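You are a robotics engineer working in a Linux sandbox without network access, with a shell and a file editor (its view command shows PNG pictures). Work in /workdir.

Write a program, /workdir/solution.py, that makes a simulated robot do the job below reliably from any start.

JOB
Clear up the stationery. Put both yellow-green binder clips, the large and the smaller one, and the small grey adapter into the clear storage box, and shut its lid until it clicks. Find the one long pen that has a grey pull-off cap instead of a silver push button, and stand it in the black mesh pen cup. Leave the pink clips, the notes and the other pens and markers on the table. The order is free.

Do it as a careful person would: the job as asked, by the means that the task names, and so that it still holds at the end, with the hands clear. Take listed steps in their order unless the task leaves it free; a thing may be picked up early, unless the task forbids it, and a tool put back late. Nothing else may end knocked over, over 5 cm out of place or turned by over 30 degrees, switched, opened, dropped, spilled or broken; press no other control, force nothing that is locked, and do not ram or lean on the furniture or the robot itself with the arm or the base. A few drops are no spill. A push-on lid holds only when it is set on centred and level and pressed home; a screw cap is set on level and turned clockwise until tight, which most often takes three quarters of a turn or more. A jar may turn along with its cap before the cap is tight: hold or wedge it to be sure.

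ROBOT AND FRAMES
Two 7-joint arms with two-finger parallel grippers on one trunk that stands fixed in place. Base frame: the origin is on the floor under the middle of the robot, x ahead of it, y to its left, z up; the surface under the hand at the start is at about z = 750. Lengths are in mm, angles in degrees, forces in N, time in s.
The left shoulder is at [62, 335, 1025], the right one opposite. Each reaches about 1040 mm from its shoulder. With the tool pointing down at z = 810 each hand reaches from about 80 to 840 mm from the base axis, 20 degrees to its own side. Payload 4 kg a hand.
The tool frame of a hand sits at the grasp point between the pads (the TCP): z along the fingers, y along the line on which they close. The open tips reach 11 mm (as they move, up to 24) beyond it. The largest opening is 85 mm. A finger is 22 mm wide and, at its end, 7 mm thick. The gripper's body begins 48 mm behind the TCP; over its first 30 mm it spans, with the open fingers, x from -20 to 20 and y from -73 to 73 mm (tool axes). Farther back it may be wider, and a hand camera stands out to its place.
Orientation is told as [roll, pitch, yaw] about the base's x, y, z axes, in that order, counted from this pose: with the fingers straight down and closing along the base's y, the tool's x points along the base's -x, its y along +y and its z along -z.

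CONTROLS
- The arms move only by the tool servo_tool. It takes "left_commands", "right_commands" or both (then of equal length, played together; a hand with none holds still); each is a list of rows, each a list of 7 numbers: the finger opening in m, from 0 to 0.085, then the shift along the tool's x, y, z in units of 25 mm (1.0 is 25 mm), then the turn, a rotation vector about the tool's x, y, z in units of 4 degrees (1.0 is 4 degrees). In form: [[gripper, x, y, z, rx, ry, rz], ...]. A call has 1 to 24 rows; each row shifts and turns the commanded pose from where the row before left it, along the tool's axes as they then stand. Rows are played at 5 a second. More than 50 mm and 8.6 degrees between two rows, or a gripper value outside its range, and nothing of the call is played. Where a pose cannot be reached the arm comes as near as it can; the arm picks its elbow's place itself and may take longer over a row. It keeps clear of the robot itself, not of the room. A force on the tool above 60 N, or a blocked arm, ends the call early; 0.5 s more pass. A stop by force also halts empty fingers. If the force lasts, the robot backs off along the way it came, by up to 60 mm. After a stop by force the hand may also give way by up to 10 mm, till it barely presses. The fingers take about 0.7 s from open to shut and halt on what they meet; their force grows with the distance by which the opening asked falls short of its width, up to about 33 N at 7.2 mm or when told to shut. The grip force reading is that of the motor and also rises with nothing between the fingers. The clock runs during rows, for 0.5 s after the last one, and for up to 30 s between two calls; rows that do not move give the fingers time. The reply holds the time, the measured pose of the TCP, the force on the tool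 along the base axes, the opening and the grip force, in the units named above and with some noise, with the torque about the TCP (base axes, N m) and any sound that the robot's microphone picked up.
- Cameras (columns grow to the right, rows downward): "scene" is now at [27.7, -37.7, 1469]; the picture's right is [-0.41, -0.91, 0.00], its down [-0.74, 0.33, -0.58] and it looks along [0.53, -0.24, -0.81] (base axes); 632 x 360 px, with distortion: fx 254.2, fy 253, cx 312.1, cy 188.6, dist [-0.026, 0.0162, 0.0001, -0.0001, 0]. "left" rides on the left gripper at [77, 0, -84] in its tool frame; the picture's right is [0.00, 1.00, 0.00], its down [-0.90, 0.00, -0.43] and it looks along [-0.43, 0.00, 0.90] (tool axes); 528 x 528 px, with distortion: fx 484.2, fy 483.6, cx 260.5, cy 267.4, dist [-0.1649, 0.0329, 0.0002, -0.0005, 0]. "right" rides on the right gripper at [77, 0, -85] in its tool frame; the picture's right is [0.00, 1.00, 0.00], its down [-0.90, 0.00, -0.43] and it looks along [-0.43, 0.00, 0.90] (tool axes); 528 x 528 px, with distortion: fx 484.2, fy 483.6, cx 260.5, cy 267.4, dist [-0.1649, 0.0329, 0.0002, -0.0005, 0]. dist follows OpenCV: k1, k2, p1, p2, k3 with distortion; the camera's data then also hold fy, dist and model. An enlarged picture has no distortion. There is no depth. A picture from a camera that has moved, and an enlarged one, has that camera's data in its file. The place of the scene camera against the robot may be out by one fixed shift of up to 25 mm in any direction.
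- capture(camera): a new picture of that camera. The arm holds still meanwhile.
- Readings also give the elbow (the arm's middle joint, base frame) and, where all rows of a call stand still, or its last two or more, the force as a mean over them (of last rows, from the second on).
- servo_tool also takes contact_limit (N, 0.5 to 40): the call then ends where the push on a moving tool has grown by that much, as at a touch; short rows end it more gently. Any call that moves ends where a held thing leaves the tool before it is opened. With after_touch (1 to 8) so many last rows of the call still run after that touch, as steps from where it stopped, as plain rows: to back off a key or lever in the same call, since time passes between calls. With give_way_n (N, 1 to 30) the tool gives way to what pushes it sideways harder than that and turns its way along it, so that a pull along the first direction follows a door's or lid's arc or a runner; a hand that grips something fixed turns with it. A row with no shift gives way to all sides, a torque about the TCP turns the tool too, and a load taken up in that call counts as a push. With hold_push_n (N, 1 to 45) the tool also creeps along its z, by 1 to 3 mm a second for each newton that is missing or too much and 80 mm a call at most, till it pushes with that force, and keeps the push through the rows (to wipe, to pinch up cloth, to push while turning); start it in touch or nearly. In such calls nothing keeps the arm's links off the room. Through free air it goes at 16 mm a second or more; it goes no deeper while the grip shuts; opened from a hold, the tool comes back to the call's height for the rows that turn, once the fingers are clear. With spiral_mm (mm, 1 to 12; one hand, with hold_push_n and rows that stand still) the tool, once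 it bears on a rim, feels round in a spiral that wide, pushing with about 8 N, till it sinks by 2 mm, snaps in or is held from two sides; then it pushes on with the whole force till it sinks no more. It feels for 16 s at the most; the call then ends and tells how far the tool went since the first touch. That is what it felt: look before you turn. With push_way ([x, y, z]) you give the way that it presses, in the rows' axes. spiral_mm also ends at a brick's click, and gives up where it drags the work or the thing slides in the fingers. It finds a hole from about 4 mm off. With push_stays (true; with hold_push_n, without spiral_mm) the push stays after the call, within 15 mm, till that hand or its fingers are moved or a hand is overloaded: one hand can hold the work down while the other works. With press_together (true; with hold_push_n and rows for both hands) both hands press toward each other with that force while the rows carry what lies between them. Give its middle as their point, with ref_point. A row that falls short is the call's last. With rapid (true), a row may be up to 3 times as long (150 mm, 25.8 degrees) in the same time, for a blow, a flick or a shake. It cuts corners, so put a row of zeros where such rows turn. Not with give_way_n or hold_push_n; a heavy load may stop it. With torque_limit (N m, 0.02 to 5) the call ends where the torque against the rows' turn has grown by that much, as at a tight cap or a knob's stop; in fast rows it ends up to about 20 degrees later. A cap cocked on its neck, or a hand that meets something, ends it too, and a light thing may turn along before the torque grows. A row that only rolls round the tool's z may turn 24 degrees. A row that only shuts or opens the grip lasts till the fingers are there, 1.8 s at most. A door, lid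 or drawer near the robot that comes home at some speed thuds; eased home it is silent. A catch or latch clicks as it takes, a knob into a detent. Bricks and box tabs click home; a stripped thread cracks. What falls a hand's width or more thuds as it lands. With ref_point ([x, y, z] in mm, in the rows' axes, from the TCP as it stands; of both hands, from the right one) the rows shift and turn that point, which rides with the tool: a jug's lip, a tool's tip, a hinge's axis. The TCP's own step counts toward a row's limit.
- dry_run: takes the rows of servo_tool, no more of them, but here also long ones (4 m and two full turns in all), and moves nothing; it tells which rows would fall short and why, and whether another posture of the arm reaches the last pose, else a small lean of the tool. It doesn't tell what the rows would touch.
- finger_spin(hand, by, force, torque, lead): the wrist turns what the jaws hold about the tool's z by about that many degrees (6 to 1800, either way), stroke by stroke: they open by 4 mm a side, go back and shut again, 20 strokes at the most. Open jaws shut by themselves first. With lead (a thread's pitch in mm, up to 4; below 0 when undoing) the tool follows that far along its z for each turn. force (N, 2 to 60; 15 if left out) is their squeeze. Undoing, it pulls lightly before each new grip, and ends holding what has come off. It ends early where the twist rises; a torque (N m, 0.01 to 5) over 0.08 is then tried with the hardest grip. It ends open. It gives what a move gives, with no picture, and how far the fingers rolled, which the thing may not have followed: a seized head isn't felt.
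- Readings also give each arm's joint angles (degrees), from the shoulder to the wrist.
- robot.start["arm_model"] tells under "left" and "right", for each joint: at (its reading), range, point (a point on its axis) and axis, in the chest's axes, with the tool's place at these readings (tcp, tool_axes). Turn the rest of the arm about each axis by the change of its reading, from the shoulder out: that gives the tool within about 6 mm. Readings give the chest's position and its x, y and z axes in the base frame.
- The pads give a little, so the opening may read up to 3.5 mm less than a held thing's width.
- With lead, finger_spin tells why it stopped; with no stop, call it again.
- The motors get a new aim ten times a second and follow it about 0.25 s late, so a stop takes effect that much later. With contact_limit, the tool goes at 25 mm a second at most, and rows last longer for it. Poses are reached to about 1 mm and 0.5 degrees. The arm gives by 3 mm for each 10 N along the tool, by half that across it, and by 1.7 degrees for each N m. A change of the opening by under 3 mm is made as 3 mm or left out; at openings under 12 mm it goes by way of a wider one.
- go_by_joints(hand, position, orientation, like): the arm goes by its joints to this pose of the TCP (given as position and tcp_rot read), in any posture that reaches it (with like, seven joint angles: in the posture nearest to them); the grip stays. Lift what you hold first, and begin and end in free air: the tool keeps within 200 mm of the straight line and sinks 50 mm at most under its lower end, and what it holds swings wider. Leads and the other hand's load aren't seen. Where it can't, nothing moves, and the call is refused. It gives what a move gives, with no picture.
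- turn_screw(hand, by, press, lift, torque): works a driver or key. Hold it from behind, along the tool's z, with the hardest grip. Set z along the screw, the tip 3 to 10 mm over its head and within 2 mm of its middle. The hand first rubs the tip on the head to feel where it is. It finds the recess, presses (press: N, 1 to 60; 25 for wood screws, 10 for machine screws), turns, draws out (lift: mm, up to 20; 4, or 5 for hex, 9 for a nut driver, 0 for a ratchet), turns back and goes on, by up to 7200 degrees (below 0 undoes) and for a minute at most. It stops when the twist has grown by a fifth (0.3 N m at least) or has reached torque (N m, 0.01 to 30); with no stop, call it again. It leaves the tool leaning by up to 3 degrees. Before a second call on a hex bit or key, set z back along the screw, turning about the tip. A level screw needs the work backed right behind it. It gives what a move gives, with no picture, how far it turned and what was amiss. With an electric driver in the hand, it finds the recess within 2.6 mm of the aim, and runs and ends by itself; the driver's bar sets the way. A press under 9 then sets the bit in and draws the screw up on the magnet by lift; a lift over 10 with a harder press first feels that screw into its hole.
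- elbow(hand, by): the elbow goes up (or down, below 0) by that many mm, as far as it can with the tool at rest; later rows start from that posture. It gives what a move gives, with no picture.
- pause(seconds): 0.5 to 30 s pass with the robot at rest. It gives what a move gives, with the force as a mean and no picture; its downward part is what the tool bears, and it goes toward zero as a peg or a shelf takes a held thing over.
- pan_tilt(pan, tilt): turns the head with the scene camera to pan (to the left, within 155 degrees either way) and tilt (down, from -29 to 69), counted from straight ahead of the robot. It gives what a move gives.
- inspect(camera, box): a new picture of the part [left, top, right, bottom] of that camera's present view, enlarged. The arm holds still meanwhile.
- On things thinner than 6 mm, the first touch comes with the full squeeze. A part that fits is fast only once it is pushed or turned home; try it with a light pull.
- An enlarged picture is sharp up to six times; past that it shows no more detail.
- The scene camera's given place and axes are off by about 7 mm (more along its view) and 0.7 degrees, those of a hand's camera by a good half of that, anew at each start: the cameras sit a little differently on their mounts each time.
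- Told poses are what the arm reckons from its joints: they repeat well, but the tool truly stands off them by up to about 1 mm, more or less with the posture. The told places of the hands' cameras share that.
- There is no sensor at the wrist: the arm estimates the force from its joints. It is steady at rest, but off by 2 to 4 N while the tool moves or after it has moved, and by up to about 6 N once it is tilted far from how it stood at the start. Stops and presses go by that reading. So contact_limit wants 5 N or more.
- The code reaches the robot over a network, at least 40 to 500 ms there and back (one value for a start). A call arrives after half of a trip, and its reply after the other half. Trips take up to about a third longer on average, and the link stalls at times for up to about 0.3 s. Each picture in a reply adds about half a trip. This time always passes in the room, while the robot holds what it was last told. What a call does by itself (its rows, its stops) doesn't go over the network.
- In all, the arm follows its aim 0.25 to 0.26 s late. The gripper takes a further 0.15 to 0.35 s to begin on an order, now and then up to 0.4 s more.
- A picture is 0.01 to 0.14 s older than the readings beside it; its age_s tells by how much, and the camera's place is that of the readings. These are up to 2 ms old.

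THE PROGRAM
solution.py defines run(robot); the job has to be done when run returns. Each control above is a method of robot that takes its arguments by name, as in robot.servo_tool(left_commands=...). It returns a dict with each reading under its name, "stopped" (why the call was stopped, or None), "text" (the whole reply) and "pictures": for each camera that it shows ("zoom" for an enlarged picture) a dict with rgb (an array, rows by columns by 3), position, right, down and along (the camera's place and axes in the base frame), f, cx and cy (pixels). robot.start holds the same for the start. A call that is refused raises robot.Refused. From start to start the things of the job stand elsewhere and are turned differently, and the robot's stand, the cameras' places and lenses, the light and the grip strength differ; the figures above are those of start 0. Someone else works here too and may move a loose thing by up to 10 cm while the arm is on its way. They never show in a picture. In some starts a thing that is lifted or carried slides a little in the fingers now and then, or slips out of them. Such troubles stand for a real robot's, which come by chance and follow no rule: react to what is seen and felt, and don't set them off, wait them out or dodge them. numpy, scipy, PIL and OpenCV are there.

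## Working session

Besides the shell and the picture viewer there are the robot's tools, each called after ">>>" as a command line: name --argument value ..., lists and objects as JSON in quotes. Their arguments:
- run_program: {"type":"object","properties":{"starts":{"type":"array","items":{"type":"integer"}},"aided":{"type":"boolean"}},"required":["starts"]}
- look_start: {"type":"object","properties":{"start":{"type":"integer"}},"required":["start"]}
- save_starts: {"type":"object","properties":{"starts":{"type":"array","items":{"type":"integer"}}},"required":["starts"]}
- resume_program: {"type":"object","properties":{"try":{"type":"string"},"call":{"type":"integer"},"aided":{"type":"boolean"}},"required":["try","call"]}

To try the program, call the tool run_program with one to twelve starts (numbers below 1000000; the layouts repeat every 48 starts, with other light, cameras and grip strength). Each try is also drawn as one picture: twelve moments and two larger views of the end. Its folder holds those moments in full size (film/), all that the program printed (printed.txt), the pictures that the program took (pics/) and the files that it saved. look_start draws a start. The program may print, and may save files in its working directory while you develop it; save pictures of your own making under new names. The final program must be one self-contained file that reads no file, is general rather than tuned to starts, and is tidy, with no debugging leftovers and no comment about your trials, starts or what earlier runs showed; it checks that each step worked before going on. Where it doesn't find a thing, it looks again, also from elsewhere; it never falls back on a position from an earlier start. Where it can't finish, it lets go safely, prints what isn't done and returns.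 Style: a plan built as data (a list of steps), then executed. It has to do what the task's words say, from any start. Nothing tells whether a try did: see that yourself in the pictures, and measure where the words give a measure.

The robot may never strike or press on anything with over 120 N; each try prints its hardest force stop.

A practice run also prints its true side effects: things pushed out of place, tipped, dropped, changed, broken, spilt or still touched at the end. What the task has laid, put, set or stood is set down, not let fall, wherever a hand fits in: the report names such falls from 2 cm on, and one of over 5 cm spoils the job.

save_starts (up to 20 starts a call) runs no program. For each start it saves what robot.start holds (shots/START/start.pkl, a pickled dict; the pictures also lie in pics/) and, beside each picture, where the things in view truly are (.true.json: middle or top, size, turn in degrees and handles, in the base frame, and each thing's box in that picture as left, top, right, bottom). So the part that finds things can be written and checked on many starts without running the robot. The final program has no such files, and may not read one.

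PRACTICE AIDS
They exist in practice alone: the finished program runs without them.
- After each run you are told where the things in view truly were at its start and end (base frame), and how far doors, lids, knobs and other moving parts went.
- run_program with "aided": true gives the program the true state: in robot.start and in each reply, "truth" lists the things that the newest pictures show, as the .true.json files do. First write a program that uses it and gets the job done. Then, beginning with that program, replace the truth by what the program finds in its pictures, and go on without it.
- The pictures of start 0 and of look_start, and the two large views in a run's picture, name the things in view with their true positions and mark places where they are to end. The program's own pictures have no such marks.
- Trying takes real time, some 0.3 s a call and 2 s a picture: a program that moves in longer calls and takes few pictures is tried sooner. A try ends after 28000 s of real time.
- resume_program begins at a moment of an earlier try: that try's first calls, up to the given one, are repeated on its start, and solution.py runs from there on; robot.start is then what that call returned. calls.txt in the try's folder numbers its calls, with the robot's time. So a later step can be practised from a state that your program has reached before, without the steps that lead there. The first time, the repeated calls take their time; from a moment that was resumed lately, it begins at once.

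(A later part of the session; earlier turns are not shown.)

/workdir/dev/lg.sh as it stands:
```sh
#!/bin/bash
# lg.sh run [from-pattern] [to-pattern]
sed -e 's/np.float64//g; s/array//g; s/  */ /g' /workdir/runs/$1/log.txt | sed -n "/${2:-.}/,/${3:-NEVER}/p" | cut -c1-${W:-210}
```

>>> run_program --starts '[116,117,118,119,120,121,122,123,124,125]'

```text
start 116: the program ran to its end; ended at 267 s after 151 calls; force stops 0; side effects: none; picture: runs/019_start116/film.png
truly, at the start (base frame, mm): large binder clip middle [506.0, 311.0, 754.0], turned -178.0 degrees; storage box middle [795.0, -146.0, 798.0], turned -27.0 degrees; medium binder clip middle [464.0, -64.0, 753.0], turned 19.0 degrees; adapter middle [454.0, -256.0, 756.0], turned 78.0 degrees; storage box lid middle [924.0, -212.0, 827.0], turned to 182.3 degrees (shut 0.0, open 182.0); capped pen middle [420.0, -185.0, 755.0], turned 0.0 degrees; pen cup middle [323.0, 130.0, 799.0], turned 108.0 degrees; black pen button middle [572.0, 128.0, 756.0], slid to -0.0 (shut 0.0, open 7.0); upper large green clip handle middle [476.0, 309.0, 754.0], turned to -0.0 degrees (shut 0.0, open 162.0); large green clip jaw middle [504.0, 310.0, 758.0], turned to -0.0 degrees (shut 0.0, open 36.0); lower large green clip handle middle [476.0, 309.0, 752.0], turned to -0.0 degrees (shut 0.0, open 162.0); memo note middle [607.0, 143.0, 750.0], its own corners [[588.0, 93.0, 750.0], [658.0, 124.0, 750.0], [627.0, 193.0, 750.0], [557.0, 163.0, 750.0]], 100% lying open; gel pen middle [638.0, 158.0, 755.0], turned 113.0 degrees; memo note middle [596.0, 245.0, 750.0], its own corners [[628.0, 202.0, 750.0], [640.0, 277.0, 750.0], [564.0, 289.0, 750.0], [553.0, 214.0, 750.0]], 100%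 lying open; medium green clip jaw middle [465.0, -64.0, 756.0], turned to -0.0 degrees (shut 0.0, open 36.0); upper medium green clip handle middle [486.0, -57.0, 754.0], turned to -0.0 degrees (shut 0.0, open 163.0)
truly, at the end (base frame, mm): storage box middle [797.0, -143.0, 798.0], turned -27.0 degrees; adapter middle [809.0, -86.0, 759.0], turned 137.0 degrees; storage box lid middle [795.0, -142.0, 855.0], turned to -0.0 degrees (shut 0.0, open 182.0); capped pen middle [325.0, 128.0, 819.0], turned -165.0 degrees; pen cup middle [323.0, 130.0, 799.0], turned 108.0 degrees; phone middle [590.0, -382.0, 754.0], turned 84.0 degrees; black pen refill middle [610.0, 331.0, 753.0], slid to -0.0 (shut 0.0, open 7.0)
truly, parts that move: storage box lid turns from 0 (shut) to 182 (open) degrees: 182.3 at the start, -0 to 182.3 on the way, -0 at the end; black pen button slides from 0 (shut) to 7 (open) mm: -0 at the start, -0 to -0 on the way, -0 at the end; upper large green clip handle turns from 0 (shut) to 162 (open) degrees: -0 at the start, -0 to -0 on the way, -0 at the end; large green clip jaw turns from 0 (shut) to 36 (open) degrees: -0 at the start, -0 to -0 on the way, -0 at the end; lower large green clip handle turns from 0 (shut) to 162 (open) degrees: -0 at the start, -0 to -0 on the way, -0 at the end; medium green clip jaw turns from 0 (shut) to 36 (open) degrees: -0 at the start, -0 to -0 on the way, -0 at the end; upper medium green clip handle turns from 0 (shut) to 163 (open) degrees: -0 at the start, -0 to -0 on the way, -0 at the end; black pen refill slides from 0 (shut) to 7 (open) mm: -0 at the start, -0 to -0 on the way, -0 at the end
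Done.

start 117: the program ran to its end; ended at 264 s after 148 calls; force stops 0; side effects: none; picture: runs/019_start117/film.png
truly, at the start (base frame, mm): large binder clip middle [585.0, 334.0, 754.0], turned 52.0 degrees; storage box middle [726.0, -182.0, 798.0], turned -54.0 degrees; medium binder clip middle [657.0, 58.0, 753.0], turned 98.0 degrees; adapter middle [459.0, -221.0, 756.0], turned 16.0 degrees; storage box lid middle [811.0, -300.0, 827.0], turned to 182.3 degrees (shut 0.0, open 182.0); capped pen middle [520.0, -185.0, 755.0], turned 0.0 degrees; pen cup middle [624.0, 487.0, 799.0], turned -115.0 degrees
truly, at the end (base frame, mm): large binder clip middle [717.0, -212.0, 757.0], turned -13.0 degrees; storage box middle [727.0, -179.0, 798.0], turned -54.0 degrees; adapter middle [692.0, -180.0, 759.0], turned -40.0 degrees; storage box lid middle [726.0, -178.0, 855.0], turned to -0.0 degrees (shut 0.0, open 182.0); capped pen middle [624.0, 490.0, 819.0], turned -6.0 degrees; pen cup middle [624.0, 487.0, 799.0], turned -115.0 degrees; pen cap middle [625.0, 490.0, 875.0], turned -6.0 degrees
truly, parts that move: storage box lid turns from 0 (shut) to 182 (open) degrees: 182.3 at the start, -0 to 182.3 on the way, -0 at the end; upper large green clip handle turns from 0 (shut) to 162 (open) degrees: -0 at the start, -0 to -0 on the way, -0 at the end; large green clip jaw turns from 0 (shut) to 36 (open) degrees: -0 at the start, -0 to -0 on the way, -0 at the end; lower large green clip handle turns from 0 (shut) to 162 (open) degrees: -0 at the start, -0 to -0 on the way, -0 at the end; black pen refill slides from 0 (shut) to 7 (open) mm: -0 at the start, -0 to -0 on the way, -0 at the end; small pink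 clip jaw turns from 0 (shut) to 36 (open) degrees: -0 at the start, -0 to -0 on the way, -0 at the end; upper small pink clip handle turns from 0 (shut) to 165 (open) degrees: -0 at the start, -0 to -0 on the way, -0 at the end; lower small pink clip handle turns from 0 (shut) to 165 (open) degrees: -0 at the start, -0 to -0 on the way, -0 at the end
Done.

start 118: the program ran to its end; ended at 420 s after 201 calls; force stops 0; side effects: none; picture: runs/019_start118/film.png
truly, at the start (base frame, mm): large binder clip middle [732.0, 21.0, 754.0], turned -138.0 degrees; storage box middle [829.0, -188.0, 798.0], turned 4.0 degrees; medium binder clip middle [365.0, 76.0, 753.0], turned 37.0 degrees; adapter middle [358.0, -75.0, 756.0], turned 135.0 degrees; storage box lid middle [974.0, -178.0, 827.0], turned to 182.3 degrees (shut 0.0, open 182.0); capped pen middle [470.0, -235.0, 755.0], turned 0.0 degrees; pen cup middle [551.0, 299.0, 799.0], turned 2.0 degrees; pen cap middle [471.0, -179.0, 755.0], turned 0.0 degrees; medium green clip jaw middle [365.0, 77.0, 756.0], turned to -0.0 degrees (shut 0.0, open 36.0); upper medium green clip handle middle [383.0, 90.0, 754.0], turned to -0.0 degrees (shut 0.0, open 163.0)
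truly, at the end (base frame, mm): storage box middle [831.0, -192.0, 798.0], turned 4.0 degrees; adapter middle [865.0, -160.0, 759.0], turned -172.0 degrees; storage box lid middle [976.0, -181.0, 827.0], turned to 182.3 degrees (shut 0.0, open 182.0); capped pen middle [567.0, 318.0, 816.0], turned -15.0 degrees; pen cup middle [551.0, 299.0, 799.0], turned 2.0 degrees; pen cap middle [584.0, 330.0, 869.0], turned -15.0 degrees; phone middle [640.0, -432.0, 754.0], turned 84.0 degrees
truly, parts that move: storage box lid turns from 0 (shut) to 182 (open) degrees: 182.3 at the start, 95.6 to 182.3 on the way, 182.3 at the end; medium green clip jaw turns from 0 (shut) to 36 (open) degrees: -0 at the start, -0 to -0 on the way, -0 at the end; upper medium green clip handle turns from 0 (shut) to 163 (open) degrees: -0 at the start, -0 to -0 on the way, -0 at the end; upper large green clip handle turns from 0 (shut) to 162 (open) degrees: -0 at the start, -0 to -0 on the way, -0 at the end; large green clip jaw turns from 0 (shut) to 36 (open) degrees: -0 at the start, -0 to -0 on the way, -0 at the end; lower large green clip handle turns from 0 (shut) to 162 (open) degrees: -0 at the start, -0 to -0 on the way, -0 at the end; black pen button slides from 0 (shut) to 7 (open) mm: -0 at the start, -0 to -0 on the way, -0 at the end; small pink clip jaw turns from 0 (shut) to 36 (open) degrees: -0 at the start, -0 to -0 on the way, -0 at the end
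press the lid shut: no click at 2 N, with the lid -9 mm above its seat
press the lid shut: no click at 3 N, with the lid -9 mm above its seat
press the lid shut: no click at 2 N, with the lid -8 mm above its seat
Not done: press the lid shut

start 119: the program ran to its end; ended at 291 s after 150 calls; force stops 0; side effects: none; picture: runs/019_start119/film.png
truly, at the start (base frame, mm): large binder clip middle [434.0, -66.0, 754.0], turned 5.0 degrees; storage box middle [650.0, -87.0, 798.0], turned -38.0 degrees; medium binder clip middle [416.0, 36.0, 753.0], turned 161.0 degrees; adapter middle [362.0, 97.0, 756.0], turned 58.0 degrees; storage box lid middle [765.0, -175.0, 827.0], turned to 182.3 degrees (shut 0.0, open 182.0); capped pen middle [420.0, -185.0, 755.0], turned 0.0 degrees; pen cup middle [378.0, 395.0, 799.0], turned -152.0 degrees; pen cap middle [421.0, -129.0, 755.0], turned 0.0 degrees; upper medium green clip handle middle [394.0, 43.0, 754.0], turned to -0.0 degrees (shut 0.0, open 163.0); medium green clip jaw middle [415.0, 36.0, 756.0], turned to -0.0 degrees (shut 0.0, open 36.0); lower medium green clip handle middle [394.0, 43.0, 751.0], turned to -0.0 degrees (shut 0.0, open 163.0)
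truly, at the end (base frame, mm): large binder clip middle [654.0, -51.0, 757.0], turned -22.0 degrees; storage box middle [650.0, -84.0, 798.0], turned -37.0 degrees; adapter middle [609.0, -86.0, 759.0], turned 142.0 degrees; storage box lid middle [649.0, -83.0, 855.0], turned to -0.0 degrees (shut 0.0, open 182.0); capped pen middle [379.0, 396.0, 819.0], turned -117.0 degrees; pen cup middle [378.0, 395.0, 799.0], turned -152.0 degrees; pen cap middle [378.0, 395.0, 875.0], turned -117.0 degrees; phone middle [590.0, -382.0, 754.0], turned 84.0 degrees; black pen refill middle [610.0, 331.0, 753.0], slid to -0.0 (shut 0.0, open 7.0)
truly, parts that move: storage box lid turns from 0 (shut) to 182 (open) degrees: 182.3 at the start, -0 to 182.3 on the way, -0 at the end; upper medium green clip handle turns from 0 (shut) to 163 (open) degrees: -0 at the start, -0 to -0 on the way, -0 at the end; medium green clip jaw turns from 0 (shut) to 36 (open) degrees: -0 at the start, -0 to -0 on the way, -0 at the end; lower medium green clip handle turns from 0 (shut) to 163 (open) degrees: -0 at the start, -0 to -0 on the way, 0 at the end; black pen refill slides from 0 (shut) to 7 (open) mm: -0 at the start, -0 to -0 on the way, -0 at the end; black pen button slides from 0 (shut) to 7 (open) mm: -0 at the start, -0 to -0 on the way, -0 at the end; upper large green clip handle turns from 0 (shut) to 162 (open) degrees: -0 at the start, -0 to -0 on the way, -0 at the end; lower large green clip handle turns from 0 (shut) to 162 (open) degrees: -0 at the start, -0 to -0 on the way, -0 at the end
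Done.

start 120: the program ran to its end; ended at 324 s after 154 calls; force stops 0; side effects: none; picture: runs/019_start120/film.png
truly, at the start (base frame, mm): large binder clip middle [456.0, 32.0, 754.0], turned 124.0 degrees; storage box middle [680.0, -293.0, 798.0], turned 114.0 degrees; medium binder clip middle [374.0, 79.0, 753.0], turned -16.0 degrees; adapter middle [476.0, -137.0, 756.0], turned 110.0 degrees; storage box lid middle [621.0, -161.0, 827.0], turned to 182.3 degrees (shut 0.0, open 182.0); capped pen middle [470.0, -285.0, 755.0], turned 0.0 degrees; pen cup middle [425.0, 200.0, 799.0], turned -87.0 degrees; pen cap middle [471.0, -229.0, 755.0], turned 0.0 degrees; medium green clip jaw middle [375.0, 78.0, 756.0], turned to -0.0 degrees (shut 0.0, open 36.0); upper medium green clip handle middle [397.0, 72.0, 754.0], turned to -0.0 degrees (shut 0.0, open 163.0); large green clip jaw middle [455.0, 33.0, 758.0], turned to -0.0 degrees (shut 0.0, open 36.0); upper large green clip handle middle [439.0, 57.0, 754.0], turned to -0.0 degrees (shut 0.0, open 162.0)
truly, at the end (base frame, mm): storage box middle [682.0, -295.0, 798.0], turned 114.0 degrees; adapter middle [644.0, -273.0, 759.0], turned 115.0 degrees; storage box lid middle [682.0, -297.0, 855.0], turned to -0.0 degrees (shut 0.0, open 182.0); capped pen middle [425.0, 202.0, 819.0], turned -24.0 degrees; pen cup middle [425.0, 200.0, 799.0], turned -87.0 degrees; pen cap middle [426.0, 201.0, 875.0], turned -24.0 degrees; phone middle [640.0, -482.0, 754.0], turned 84.0 degrees
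truly, parts that move: storage box lid turns from 0 (shut) to 182 (open) degrees: 182.3 at the start, -0 to 182.3 on the way, -0 at the end; medium green clip jaw turns from 0 (shut) to 36 (open) degrees: -0 at the start, -0 to -0 on the way, -0 at the end; upper medium green clip handle turns from 0 (shut) to 163 (open) degrees: -0 at the start, -0 to -0 on the way, -0 at the end; large green clip jaw turns from 0 (shut) to 36 (open) degrees: -0 at the start, -0 to -0 on the way, -0 at the end; upper large green clip handle turns from 0 (shut) to 162 (open) degrees: -0 at the start, -0 to -0 on the way, -0 at the end; black pen button slides from 0 (shut) to 7 (open) mm: -0 at the start, -0 to -0 on the way, -0 at the end; lower large green clip handle turns from 0 (shut) to 162 (open) degrees: -0 at the start, -0 to -0 on the way, -0 at the end; lower medium green clip handle turns from 0 (shut) to 163 (open) degrees: -0 at the start, -0 to -0 on the way, 0 at the end
Done.

start 121: the program ran to its end; ended at 294 s after 149 calls; force stops 0; side effects: none; picture: runs/019_start121/film.png
truly, at the start (base frame, mm): large binder clip middle [471.0, 221.0, 754.0], turned -18.0 degrees; storage box middle [881.0, -104.0, 798.0], turned -142.0 degrees; adapter middle [473.0, -166.0, 756.0], turned 25.0 degrees; storage box lid middle [766.0, -192.0, 827.0], turned to 182.3 degrees (shut 0.0, open 182.0); capped pen middle [520.0, -185.0, 755.0], turned 0.0 degrees; pen cup middle [571.0, 226.0, 799.0], turned -8.0 degrees; pen cap middle [521.0, -129.0, 755.0], turned 0.0 degrees
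truly, at the end (base frame, mm): storage box middle [882.0, -102.0, 798.0], turned -143.0 degrees; adapter middle [915.0, -72.0, 760.0], turned -1.0 degrees; storage box lid middle [884.0, -101.0, 855.0], turned to -0.0 degrees (shut 0.0, open 182.0); capped pen middle [573.0, 227.0, 819.0], turned -125.0 degrees; pen cup middle [571.0, 226.0, 799.0], turned -8.0 degrees; pen cap middle [572.0, 226.0, 875.0], turned -125.0 degrees
truly, parts that move: storage box lid turns from 0 (shut) to 182 (open) degrees: 182.3 at the start, -0 to 182.3 on the way, -0 at the end; black pen button slides from 0 (shut) to 7 (open) mm: -0 at the start, -0 to -0 on the way, -0 at the end; upper large green clip handle turns from 0 (shut) to 162 (open) degrees: -0 at the start, -0 to -0 on the way, -0 at the end; lower large green clip handle turns from 0 (shut) to 162 (open) degrees: -0 at the start, -0 to -0 on the way, -0 at the end; medium pink clip jaw turns from 0 (shut) to 36 (open) degrees: -0 at the start, -0 to -0 on the way, -0 at the end; large green clip jaw turns from 0 (shut) to 36 (open) degrees: -0 at the start, -0 to -0 on the way, -0 at the end; medium green clip jaw turns from 0 (shut) to 36 (open) degrees: -0 at the start, -0 to -0 on the way, -0 at the end; upper medium green clip handle turns from 0 (shut) to 163 (open) degrees: -0 at the start, -0 to -0 on the way, -0 at the end
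Done.

start 122: the program ran to its end; ended at 299 s after 158 calls; force stops 0; side effects: none; picture: runs/019_start122/film.png
truly, at the start (base frame, mm): large binder clip middle [467.0, 19.0, 754.0], turned -144.0 degrees; storage box middle [639.0, -228.0, 798.0], turned 150.0 degrees; medium binder clip middle [324.0, -250.0, 753.0], turned -67.0 degrees; adapter middle [492.0, -372.0, 756.0], turned -70.0 degrees; storage box lid middle [513.0, -155.0, 827.0], turned to 182.3 degrees (shut 0.0, open 182.0); capped pen middle [470.0, -235.0, 755.0], turned 0.0 degrees; pen cup middle [370.0, 198.0, 799.0], turned -157.0 degrees
truly, at the end (base frame, mm): large binder clip middle [654.0, -203.0, 757.0], turned -47.0 degrees; storage box middle [642.0, -229.0, 798.0], turned 149.0 degrees; adapter middle [656.0, -272.0, 759.0], turned -31.0 degrees; storage box lid middle [644.0, -230.0, 855.0], turned to -0.0 degrees (shut 0.0, open 182.0); capped pen middle [364.0, 197.0, 819.0], turned -157.0 degrees; pen cup middle [370.0, 198.0, 799.0], turned -157.0 degrees; pen cap middle [363.0, 197.0, 875.0], turned -157.0 degrees; phone middle [640.0, -432.0, 754.0], turned 84.0 degrees
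truly, parts that move: storage box lid turns from 0 (shut) to 182 (open) degrees: 182.3 at the start, -0 to 182.3 on the way, -0 at the end; upper medium green clip handle turns from 0 (shut) to 163 (open) degrees: -0 at the start, -0 to -0 on the way, -0 at the end; large green clip jaw turns from 0 (shut) to 36 (open) degrees: -0 at the start, -0 to -0 on the way, -0 at the end; upper large green clip handle turns from 0 (shut) to 162 (open) degrees: -0 at the start, -0 to -0 on the way, -0 at the end; lower large green clip handle turns from 0 (shut) to 162 (open) degrees: -0 at the start, -0 to -0 on the way, -0 at the end; black pen button slides from 0 (shut) to 7 (open) mm: -0 at the start, -0 to -0 on the way, -0 at the end; small pink clip jaw turns from 0 (shut) to 36 (open) degrees: -0 at the start, -0 to -0 on the way, -0 at the end; medium green clip jaw turns from 0 (shut) to 36 (open) degrees: -0 at the start, -0 to -0 on the way, -0 at the end
Done.

start 123: the program ran to its end; ended at 294 s after 153 calls; force stops 0; side effects: none; picture: runs/019_start123/film.png
truly, at the start (base frame, mm): large binder clip middle [420.0, 56.0, 754.0], turned 107.0 degrees; storage box middle [718.0, -226.0, 798.0], turned 13.0 degrees; medium binder clip middle [442.0, -17.0, 753.0], turned 167.0 degrees; adapter middle [236.0, 45.0, 756.0], turned -132.0 degrees; storage box lid middle [859.0, -192.0, 827.0], turned to 182.3 degrees (shut 0.0, open 182.0); capped pen middle [370.0, -235.0, 755.0], turned 0.0 degrees; pen cup middle [472.0, 263.0, 799.0], turned 126.0 degrees; large green clip jaw middle [420.0, 57.0, 758.0], turned to -0.0 degrees (shut 0.0, open 36.0); upper large green clip handle middle [411.0, 85.0, 754.0], turned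 to -0.0 degrees (shut 0.0, open 162.0); lower large green clip handle middle [411.0, 85.0, 752.0], turned to -0.0 degrees (shut 0.0, open 162.0); upper medium green clip handle middle [419.0, -12.0, 754.0], turned to -0.0 degrees (shut 0.0, open 163.0); lower medium green clip handle middle [419.0, -12.0, 751.0], turned to -0.0 degrees (shut 0.0, open 163.0); medium green clip jaw middle [441.0, -17.0, 756.0], turned to -0.0 degrees (shut 0.0, open 36.0); pen cap middle [371.0, -179.0, 755.0], turned 0.0 degrees; black pen button middle [522.0, 78.0, 756.0], slid to -0.0 (shut 0.0, open 7.0); memo note middle [557.0, 93.0, 750.0], its own corners [[538.0, 43.0, 750.0], [608.0, 74.0, 750.0], [577.0, 143.0, 750.0], [507.0, 113.0, 750.0]], 100% lying open
truly, at the end (base frame, mm): storage box middle [720.0, -228.0, 798.0], turned 12.0 degrees; adapter middle [734.0, -194.0, 759.0], turned 177.0 degrees; storage box lid middle [718.0, -228.0, 855.0], turned to -0.0 degrees (shut 0.0, open 182.0); capped pen middle [474.0, 267.0, 819.0], turned -23.0 degrees; pen cup middle [472.0, 263.0, 799.0], turned 126.0 degrees; pen cap middle [475.0, 267.0, 875.0], turned -23.0 degrees; phone middle [540.0, -432.0, 754.0], turned 84.0 degrees
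truly, parts that move: storage box lid turns from 0 (shut) to 182 (open) degrees: 182.3 at the start, -0 to 182.3 on the way, -0 at the end; large green clip jaw turns from 0 (shut) to 36 (open) degrees: -0 at the start, -0 to -0 on the way, -0 at the end; upper large green clip handle turns from 0 (shut) to 162 (open) degrees: -0 at the start, -0 to -0 on the way, -0 at the end; lower large green clip handle turns from 0 (shut) to 162 (open) degrees: -0 at the start, -0 to -0 on the way, -0 at the end; upper medium green clip handle turns from 0 (shut) to 163 (open) degrees: -0 at the start, -0 to -0 on the way, -0 at the end; lower medium green clip handle turns from 0 (shut) to 163 (open) degrees: -0 at the start, -0 to -0 on the way, -0 at the end; medium green clip jaw turns from 0 (shut) to 36 (open) degrees: -0 at the start, -0 to -0 on the way, -0 at the end; black pen button slides from 0 (shut) to 7 (open) mm: -0 at the start, -0 to -0 on the way, -0 at the end
Done.

start 124: the program ran to its end; ended at 297 s after 158 calls; force stops 0; side effects: none; picture: runs/019_start124/film.png
truly, at the start (base frame, mm): large binder clip middle [464.0, -55.0, 754.0], turned 28.0 degrees; storage box middle [637.0, -58.0, 798.0], turned 75.0 degrees; medium binder clip middle [363.0, -132.0, 753.0], turned 60.0 degrees; adapter middle [364.0, 100.0, 756.0], turned 87.0 degrees; storage box lid middle [675.0, 82.0, 827.0], turned to 182.3 degrees (shut 0.0, open 182.0); capped pen middle [470.0, -185.0, 755.0], turned 0.0 degrees; pen cup middle [409.0, 343.0, 799.0], turned -32.0 degrees; medium green clip jaw middle [364.0, -131.0, 756.0], turned to -0.0 degrees (shut 0.0, open 36.0); upper medium green clip handle middle [375.0, -112.0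, 754.0], turned to -0.0 degrees (shut 0.0, open 163.0); pen cap middle [471.0, -129.0, 755.0], turned 0.0 degrees; large green clip jaw middle [465.0, -55.0, 758.0], turned to -0.0 degrees (shut 0.0, open 36.0)
truly, at the end (base frame, mm): storage box middle [638.0, -59.0, 798.0], turned 75.0 degrees; adapter middle [597.0, -92.0, 759.0], turned 74.0 degrees; storage box lid middle [637.0, -61.0, 855.0], turned to -0.0 degrees (shut 0.0, open 182.0); capped pen middle [406.0, 345.0, 830.0], turned 151.0 degrees; pen cup middle [409.0, 343.0, 799.0], turned -32.0 degrees; pen cap middle [405.0, 346.0, 774.0], turned 151.0 degrees; phone middle [640.0, -382.0, 754.0], turned 84.0 degrees
truly, parts that move: storage box lid turns from 0 (shut) to 182 (open) degrees: 182.3 at the start, -0 to 182.3 on the way, -0 at the end; medium green clip jaw turns from 0 (shut) to 36 (open) degrees: -0 at the start, -0 to -0 on the way, -0 at the end; upper medium green clip handle turns from 0 (shut) to 163 (open) degrees: -0 at the start, -0 to -0 on the way, -0 at the end; large green clip jaw turns from 0 (shut) to 36 (open) degrees: -0 at the start, -0 to -0 on the way, -0 at the end; black pen button slides from 0 (shut) to 7 (open) mm: -0 at the start, -0 to -0 on the way, -0 at the end; medium pink clip jaw turns from 0 (shut) to 36 (open) degrees: -0 at the start, -0 to -0 on the way, -0 at the end; upper medium pink clip handle turns from 0 (shut) to 163 (open) degrees: -0 at the start, -0 to -0 on the way, -0 at the end; lower medium pink clip handle turns from 0 (shut) to 163 (open) degrees: -0 at the start, -0 to -0 on the way, -0 at the end
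Done.

start 125: the program ran to its end; ended at 331 s after 153 calls; force stops 0; side effects: none; picture: runs/019_start125/film.png
truly, at the start (base frame, mm): large binder clip middle [586.0, -74.0, 754.0], turned -173.0 degrees; storage box middle [594.0, -245.0, 798.0], turned 26.0 degrees; medium binder clip middle [307.0, -5.0, 753.0], turned -166.0 degrees; adapter middle [289.0, -182.0, 756.0], turned -145.0 degrees; storage box lid middle [724.0, -181.0, 827.0], turned to 182.3 degrees (shut 0.0, open 182.0); capped pen middle [420.0, -235.0, 755.0], turned 0.0 degrees; pen cup middle [329.0, 113.0, 799.0], turned 46.0 degrees; black pen button middle [572.0, 78.0, 756.0], slid to -0.0 (shut 0.0, open 7.0); memo note middle [607.0, 93.0, 750.0], its own corners [[588.0, 43.0, 750.0], [658.0, 74.0, 750.0], [627.0, 143.0, 750.0], [557.0, 113.0, 750.0]], 100% lying open; gel pen middle [638.0, 108.0, 755.0], turned 113.0 degrees; large green clip jaw middle [584.0, -74.0, 758.0], turned to -0.0 degrees (shut 0.0, open 36.0); upper large green clip handle middle [556.0, -78.0, 754.0], turned to -0.0 degrees (shut 0.0, open 162.0); lower large green clip handle middle [556.0, -78.0, 752.0], turned to -0.0 degrees (shut 0.0, open 162.0); blue marker middle [682.0, 65.0, 755.0], turned -84.0 degrees; medium pink clip jaw middle [654.0, 135.0, 756.0], turned to -0.0 degrees (shut 0.0, open 36.0); black pen button middle [681.0, 162.0, 772.0], slid to -0.0 (shut 0.0, open 7.0)
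truly, at the end (base frame, mm): storage box middle [593.0, -248.0, 798.0], turned 26.0 degrees; adapter middle [589.0, -278.0, 759.0], turned -139.0 degrees; storage box lid middle [591.0, -249.0, 855.0], turned to -0.0 degrees (shut 0.0, open 182.0); capped pen middle [335.0, 109.0, 819.0], turned -165.0 degrees; pen cup middle [329.0, 113.0, 799.0], turned 46.0 degrees; phone middle [590.0, -432.0, 754.0], turned 84.0 degrees
truly, parts that move: storage box lid turns from 0 (shut) to 182 (open) degrees: 182.3 at the start, -0 to 182.3 on the way, -0 at the end; black pen button slides from 0 (shut) to 7 (open) mm: -0 at the start, -0 to -0 on the way, -0 at the end; large green clip jaw turns from 0 (shut) to 36 (open) degrees: -0 at the start, -0 to -0 on the way, -0 at the end; upper large green clip handle turns from 0 (shut) to 162 (open) degrees: -0 at the start, -0 to -0 on the way, -0 at the end; lower large green clip handle turns from 0 (shut) to 162 (open) degrees: -0 at the start, -0 to -0 on the way, -0 at the end; medium pink clip jaw turns from 0 (shut) to 36 (open) degrees: -0 at the start, -0 to -0 on the way, -0 at the end; medium green clip jaw turns from 0 (shut) to 36 (open) degrees: -0 at the start, -0 to -0 on the way, -0 at the end; small pink clip jaw turns from 0 (shut) to 36 (open) degrees: -0 at the start, -0 to -0 on the way, -0 at the end
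Done.
```

```bash
cd /workdir; ls; ls runs | tail -30; wc -l src/*.py solution.py; W=200 dev/lg.sh 019_start118 "STEP bring" | head -150
```

```text
dev
pics
runs
shots
solution.py
src
start0
viz
016_start100
016_start101
016_start102
016_start103
016_start104
016_start105
016_start96
016_start97
016_start98
016_start99
017_start106
017_start107
017_start108
017_start109
017_start110
018_start111
018_start112
018_start113
018_start114
018_start115
019_start116
019_start117
019_start118
019_start119
019_start120
019_start121
019_start122
019_start123
019_start124
019_start125
   143 src/a_base.py
   184 src/b_arm.py
   129 src/c_things.py
   370 src/d_vision.py
   286 src/e_plan.py
   577 src/f_job.py
  1689 solution.py
  3378 total
== STEP bring the lid within reach 191.3
box merit 3.10 share 0.96 [ 827.86 -190.23] 4.1 182.0 -1.09 next 1.21
box Box(xy=([ 827.86, -190.23]), yaw=(4.096048117807982), lid=182.0, rise=0.0)
lid swing [ 45. -100. 18.5] spin -45.0 [[72.0, -50.0], [82.0, -50.0], [82.0, -50.0], [72.0, -60.0], [72.0, -60.0]] cost 82.41
lid swing [120. -92. 18.5] spin -45.0 [[62.0, -40.0], [82.0, -50.0], [72.0, -60.0], [62.0, -60.0], [50.0, -70.0]] cost 35.77
lid swing [ 45. -100. 18.5] spin -45.0 [[72.0, -30.0], [72.0, -30.0], [72.0, -30.0], [72.0, -30.0], [62.0, -40.0]] cost 128.7
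approach right [815.81 -82.82 853.56] [ 4.1 22.5 4.1] cost 10.82 open 36.0 t 194.4
lowered None [ 0.09 -0.68 -0.46] [-1.9, -1.4, -1.2] w 35.7
wall grip 2.7 [-1.8, -1.4, -2.3]
box merit 3.02 share 0.82 [ 830.32 -194.94] 24.36 182.0 4.74 next 1.24
box Box(xy=([ 830.32, -194.94]), yaw=(24.3579541863418), lid=182.0, rise=0.0)
== STEP swing the lid over 226.3
lid swing [120. -92. 18.5] spin -45.0 [[62.0, -40.0], [82.0, -50.0], [72.0, -60.0]] cost 40.91
lid swing [ 45. -100. 18.5] spin -45.0 [[72.0, -30.0], [82.0, -30.0], [82.0, -30.0]] cost 133.6
approach left [951.16 -21.57 787.97] [-85. 62. -40.] cost 40.91 open 0.0 t 49.4
swung [-5.4, -0.3, -0.2]
box merit 2.59 share 0.86 [ 820.73 -198.72] 23.23 92.0 -0.37 next 1.37
lid angle 88 merit 1.02 expected 92
box Box(xy=([ 820.73, -198.72]), yaw=(23.229710010105464), lid=(87.76502475117991), rise=0.0)
approach right [ 749.35 -111.83 854.59] [23.23 15. 23.23] cost 12.53 open 36.0 t 232.0
straighten left [11.9, 22.4, 64.0, 79.5, -20.1, 90.3, 100.2]
 now [-29.4, 15.3, 0.6, 78.4, -0.3, 86.1, 80.0]
lowered None [-0.95 0.33 -0.79] [-1.5, -1.1, -1.7] w 36.4
wall grip 2.7 [-2.9, -0.6, -1.6]
box merit 3.05 share 0.97 [ 829.89 -193.47] 4.3 182.0 -2.14 next 1.16
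lid angle 180 merit 0.70 expected 88
box Box(xy=([ 829.89, -193.47]), yaw=(4.30147900676306), lid=0.0, rise=0.0)
== STEP press the lid shut 305.6
approach right [ 775.84 -198.63 903.76] [-10.16 15. -10.16] cost 15.82 open 0.0 t 305.6
press [0.6, -1.9, -0.4] -6.14 False
press [-1.8, -0.8, 0.1] -9.34 False
box merit 3.06 share 0.97 [ 829.47 -193.67] 4.3 182.0 -2.18 next 1.24
lid angle 180 merit 0.72 expected 92
box Box(xy=([ 829.47, -193.67]), yaw=(4.296240825385439), lid=0.0, rise=0.0)
TROUBLE press the lid shut no click at 2 N, with the lid -9 mm above its seat
approach right [ 775.42 -198.82 903.76] [-10.17 15. -10.17] cost 15.82 open 0.0 t 323.1
press [-0.8, -1.9, -1.1] -5.54 False
press [-1.8, -2.1, -2.1] -8.84 False
box merit 2.99 share 0.97 [ 830.8 -193.3] 3.92 182.0 -1.05 next 1.24
lid angle 179 merit 0.70 expected 92
box Box(xy=([ 830.8, -193.3]), yaw=(3.924366484813305), lid=0.0, rise=0.0)
TROUBLE press the lid shut no click at 3 N, with the lid -9 mm above its seat
approach right [ 776.21 -195.14 903.76] [29.84 15. 29.84] cost 15.81 open 0.0 t 340.8
press [-2.1, -0.7, -0.8] -5.67 False
press [-0.6, -0.4, -2.1] -8.36 False
box merit 2.98 share 0.97 [ 831.08 -193.39] 3.92 182.0 -0.71 next 1.23
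lid angle 186 merit 0.64 expected 92
box Box(xy=([ 831.08, -193.39]), yaw=(3.9196497651047366), lid=0.0, rise=0.0)
TROUBLE press the lid shut no click at 2 N, with the lid -8 mm above its seat
== STEP lay down what the hand holds 358.6
== STEP stand the capped pen in the cup 358.6
see capped pen [(([ 468. , -229.5]), 90, 11, 0.99)]
see capped pen [(([ 468.2, -229.7]), 90, 11, 0.93), (([ 467.6, -228.8]), 90, 11, 0.61)]
approach left [ 468.2 -172.41 776.33] [-90. 37.5 -90. ] cost 6.76 open 28.0 t 370.9
see capped pen [(([ 467.9, -230.7]), 90, 11, 0.93)]
corrected [-0.3 -1. ] 0.0
lowered None [-0.1 -0.39 0.47] [-3.4, 2.7, 0.7] w 28.6
grip 12.9 of 12 43.1 [-3.4, 2.5, 0.8]
cup [0.88 0.88 0.32 0.88 0. 0.84] [547.37 297.92]
approach left [531.79 284.85 882.29] [-140. 52.5 40. ] cost 4.6 open 13.9 t 394.8
lowered None [0.81 0.85 0.51] [0.8, -3.1, 3.7] w 10.5
see capped pen []
== STEP take the hands clear 417.1
```

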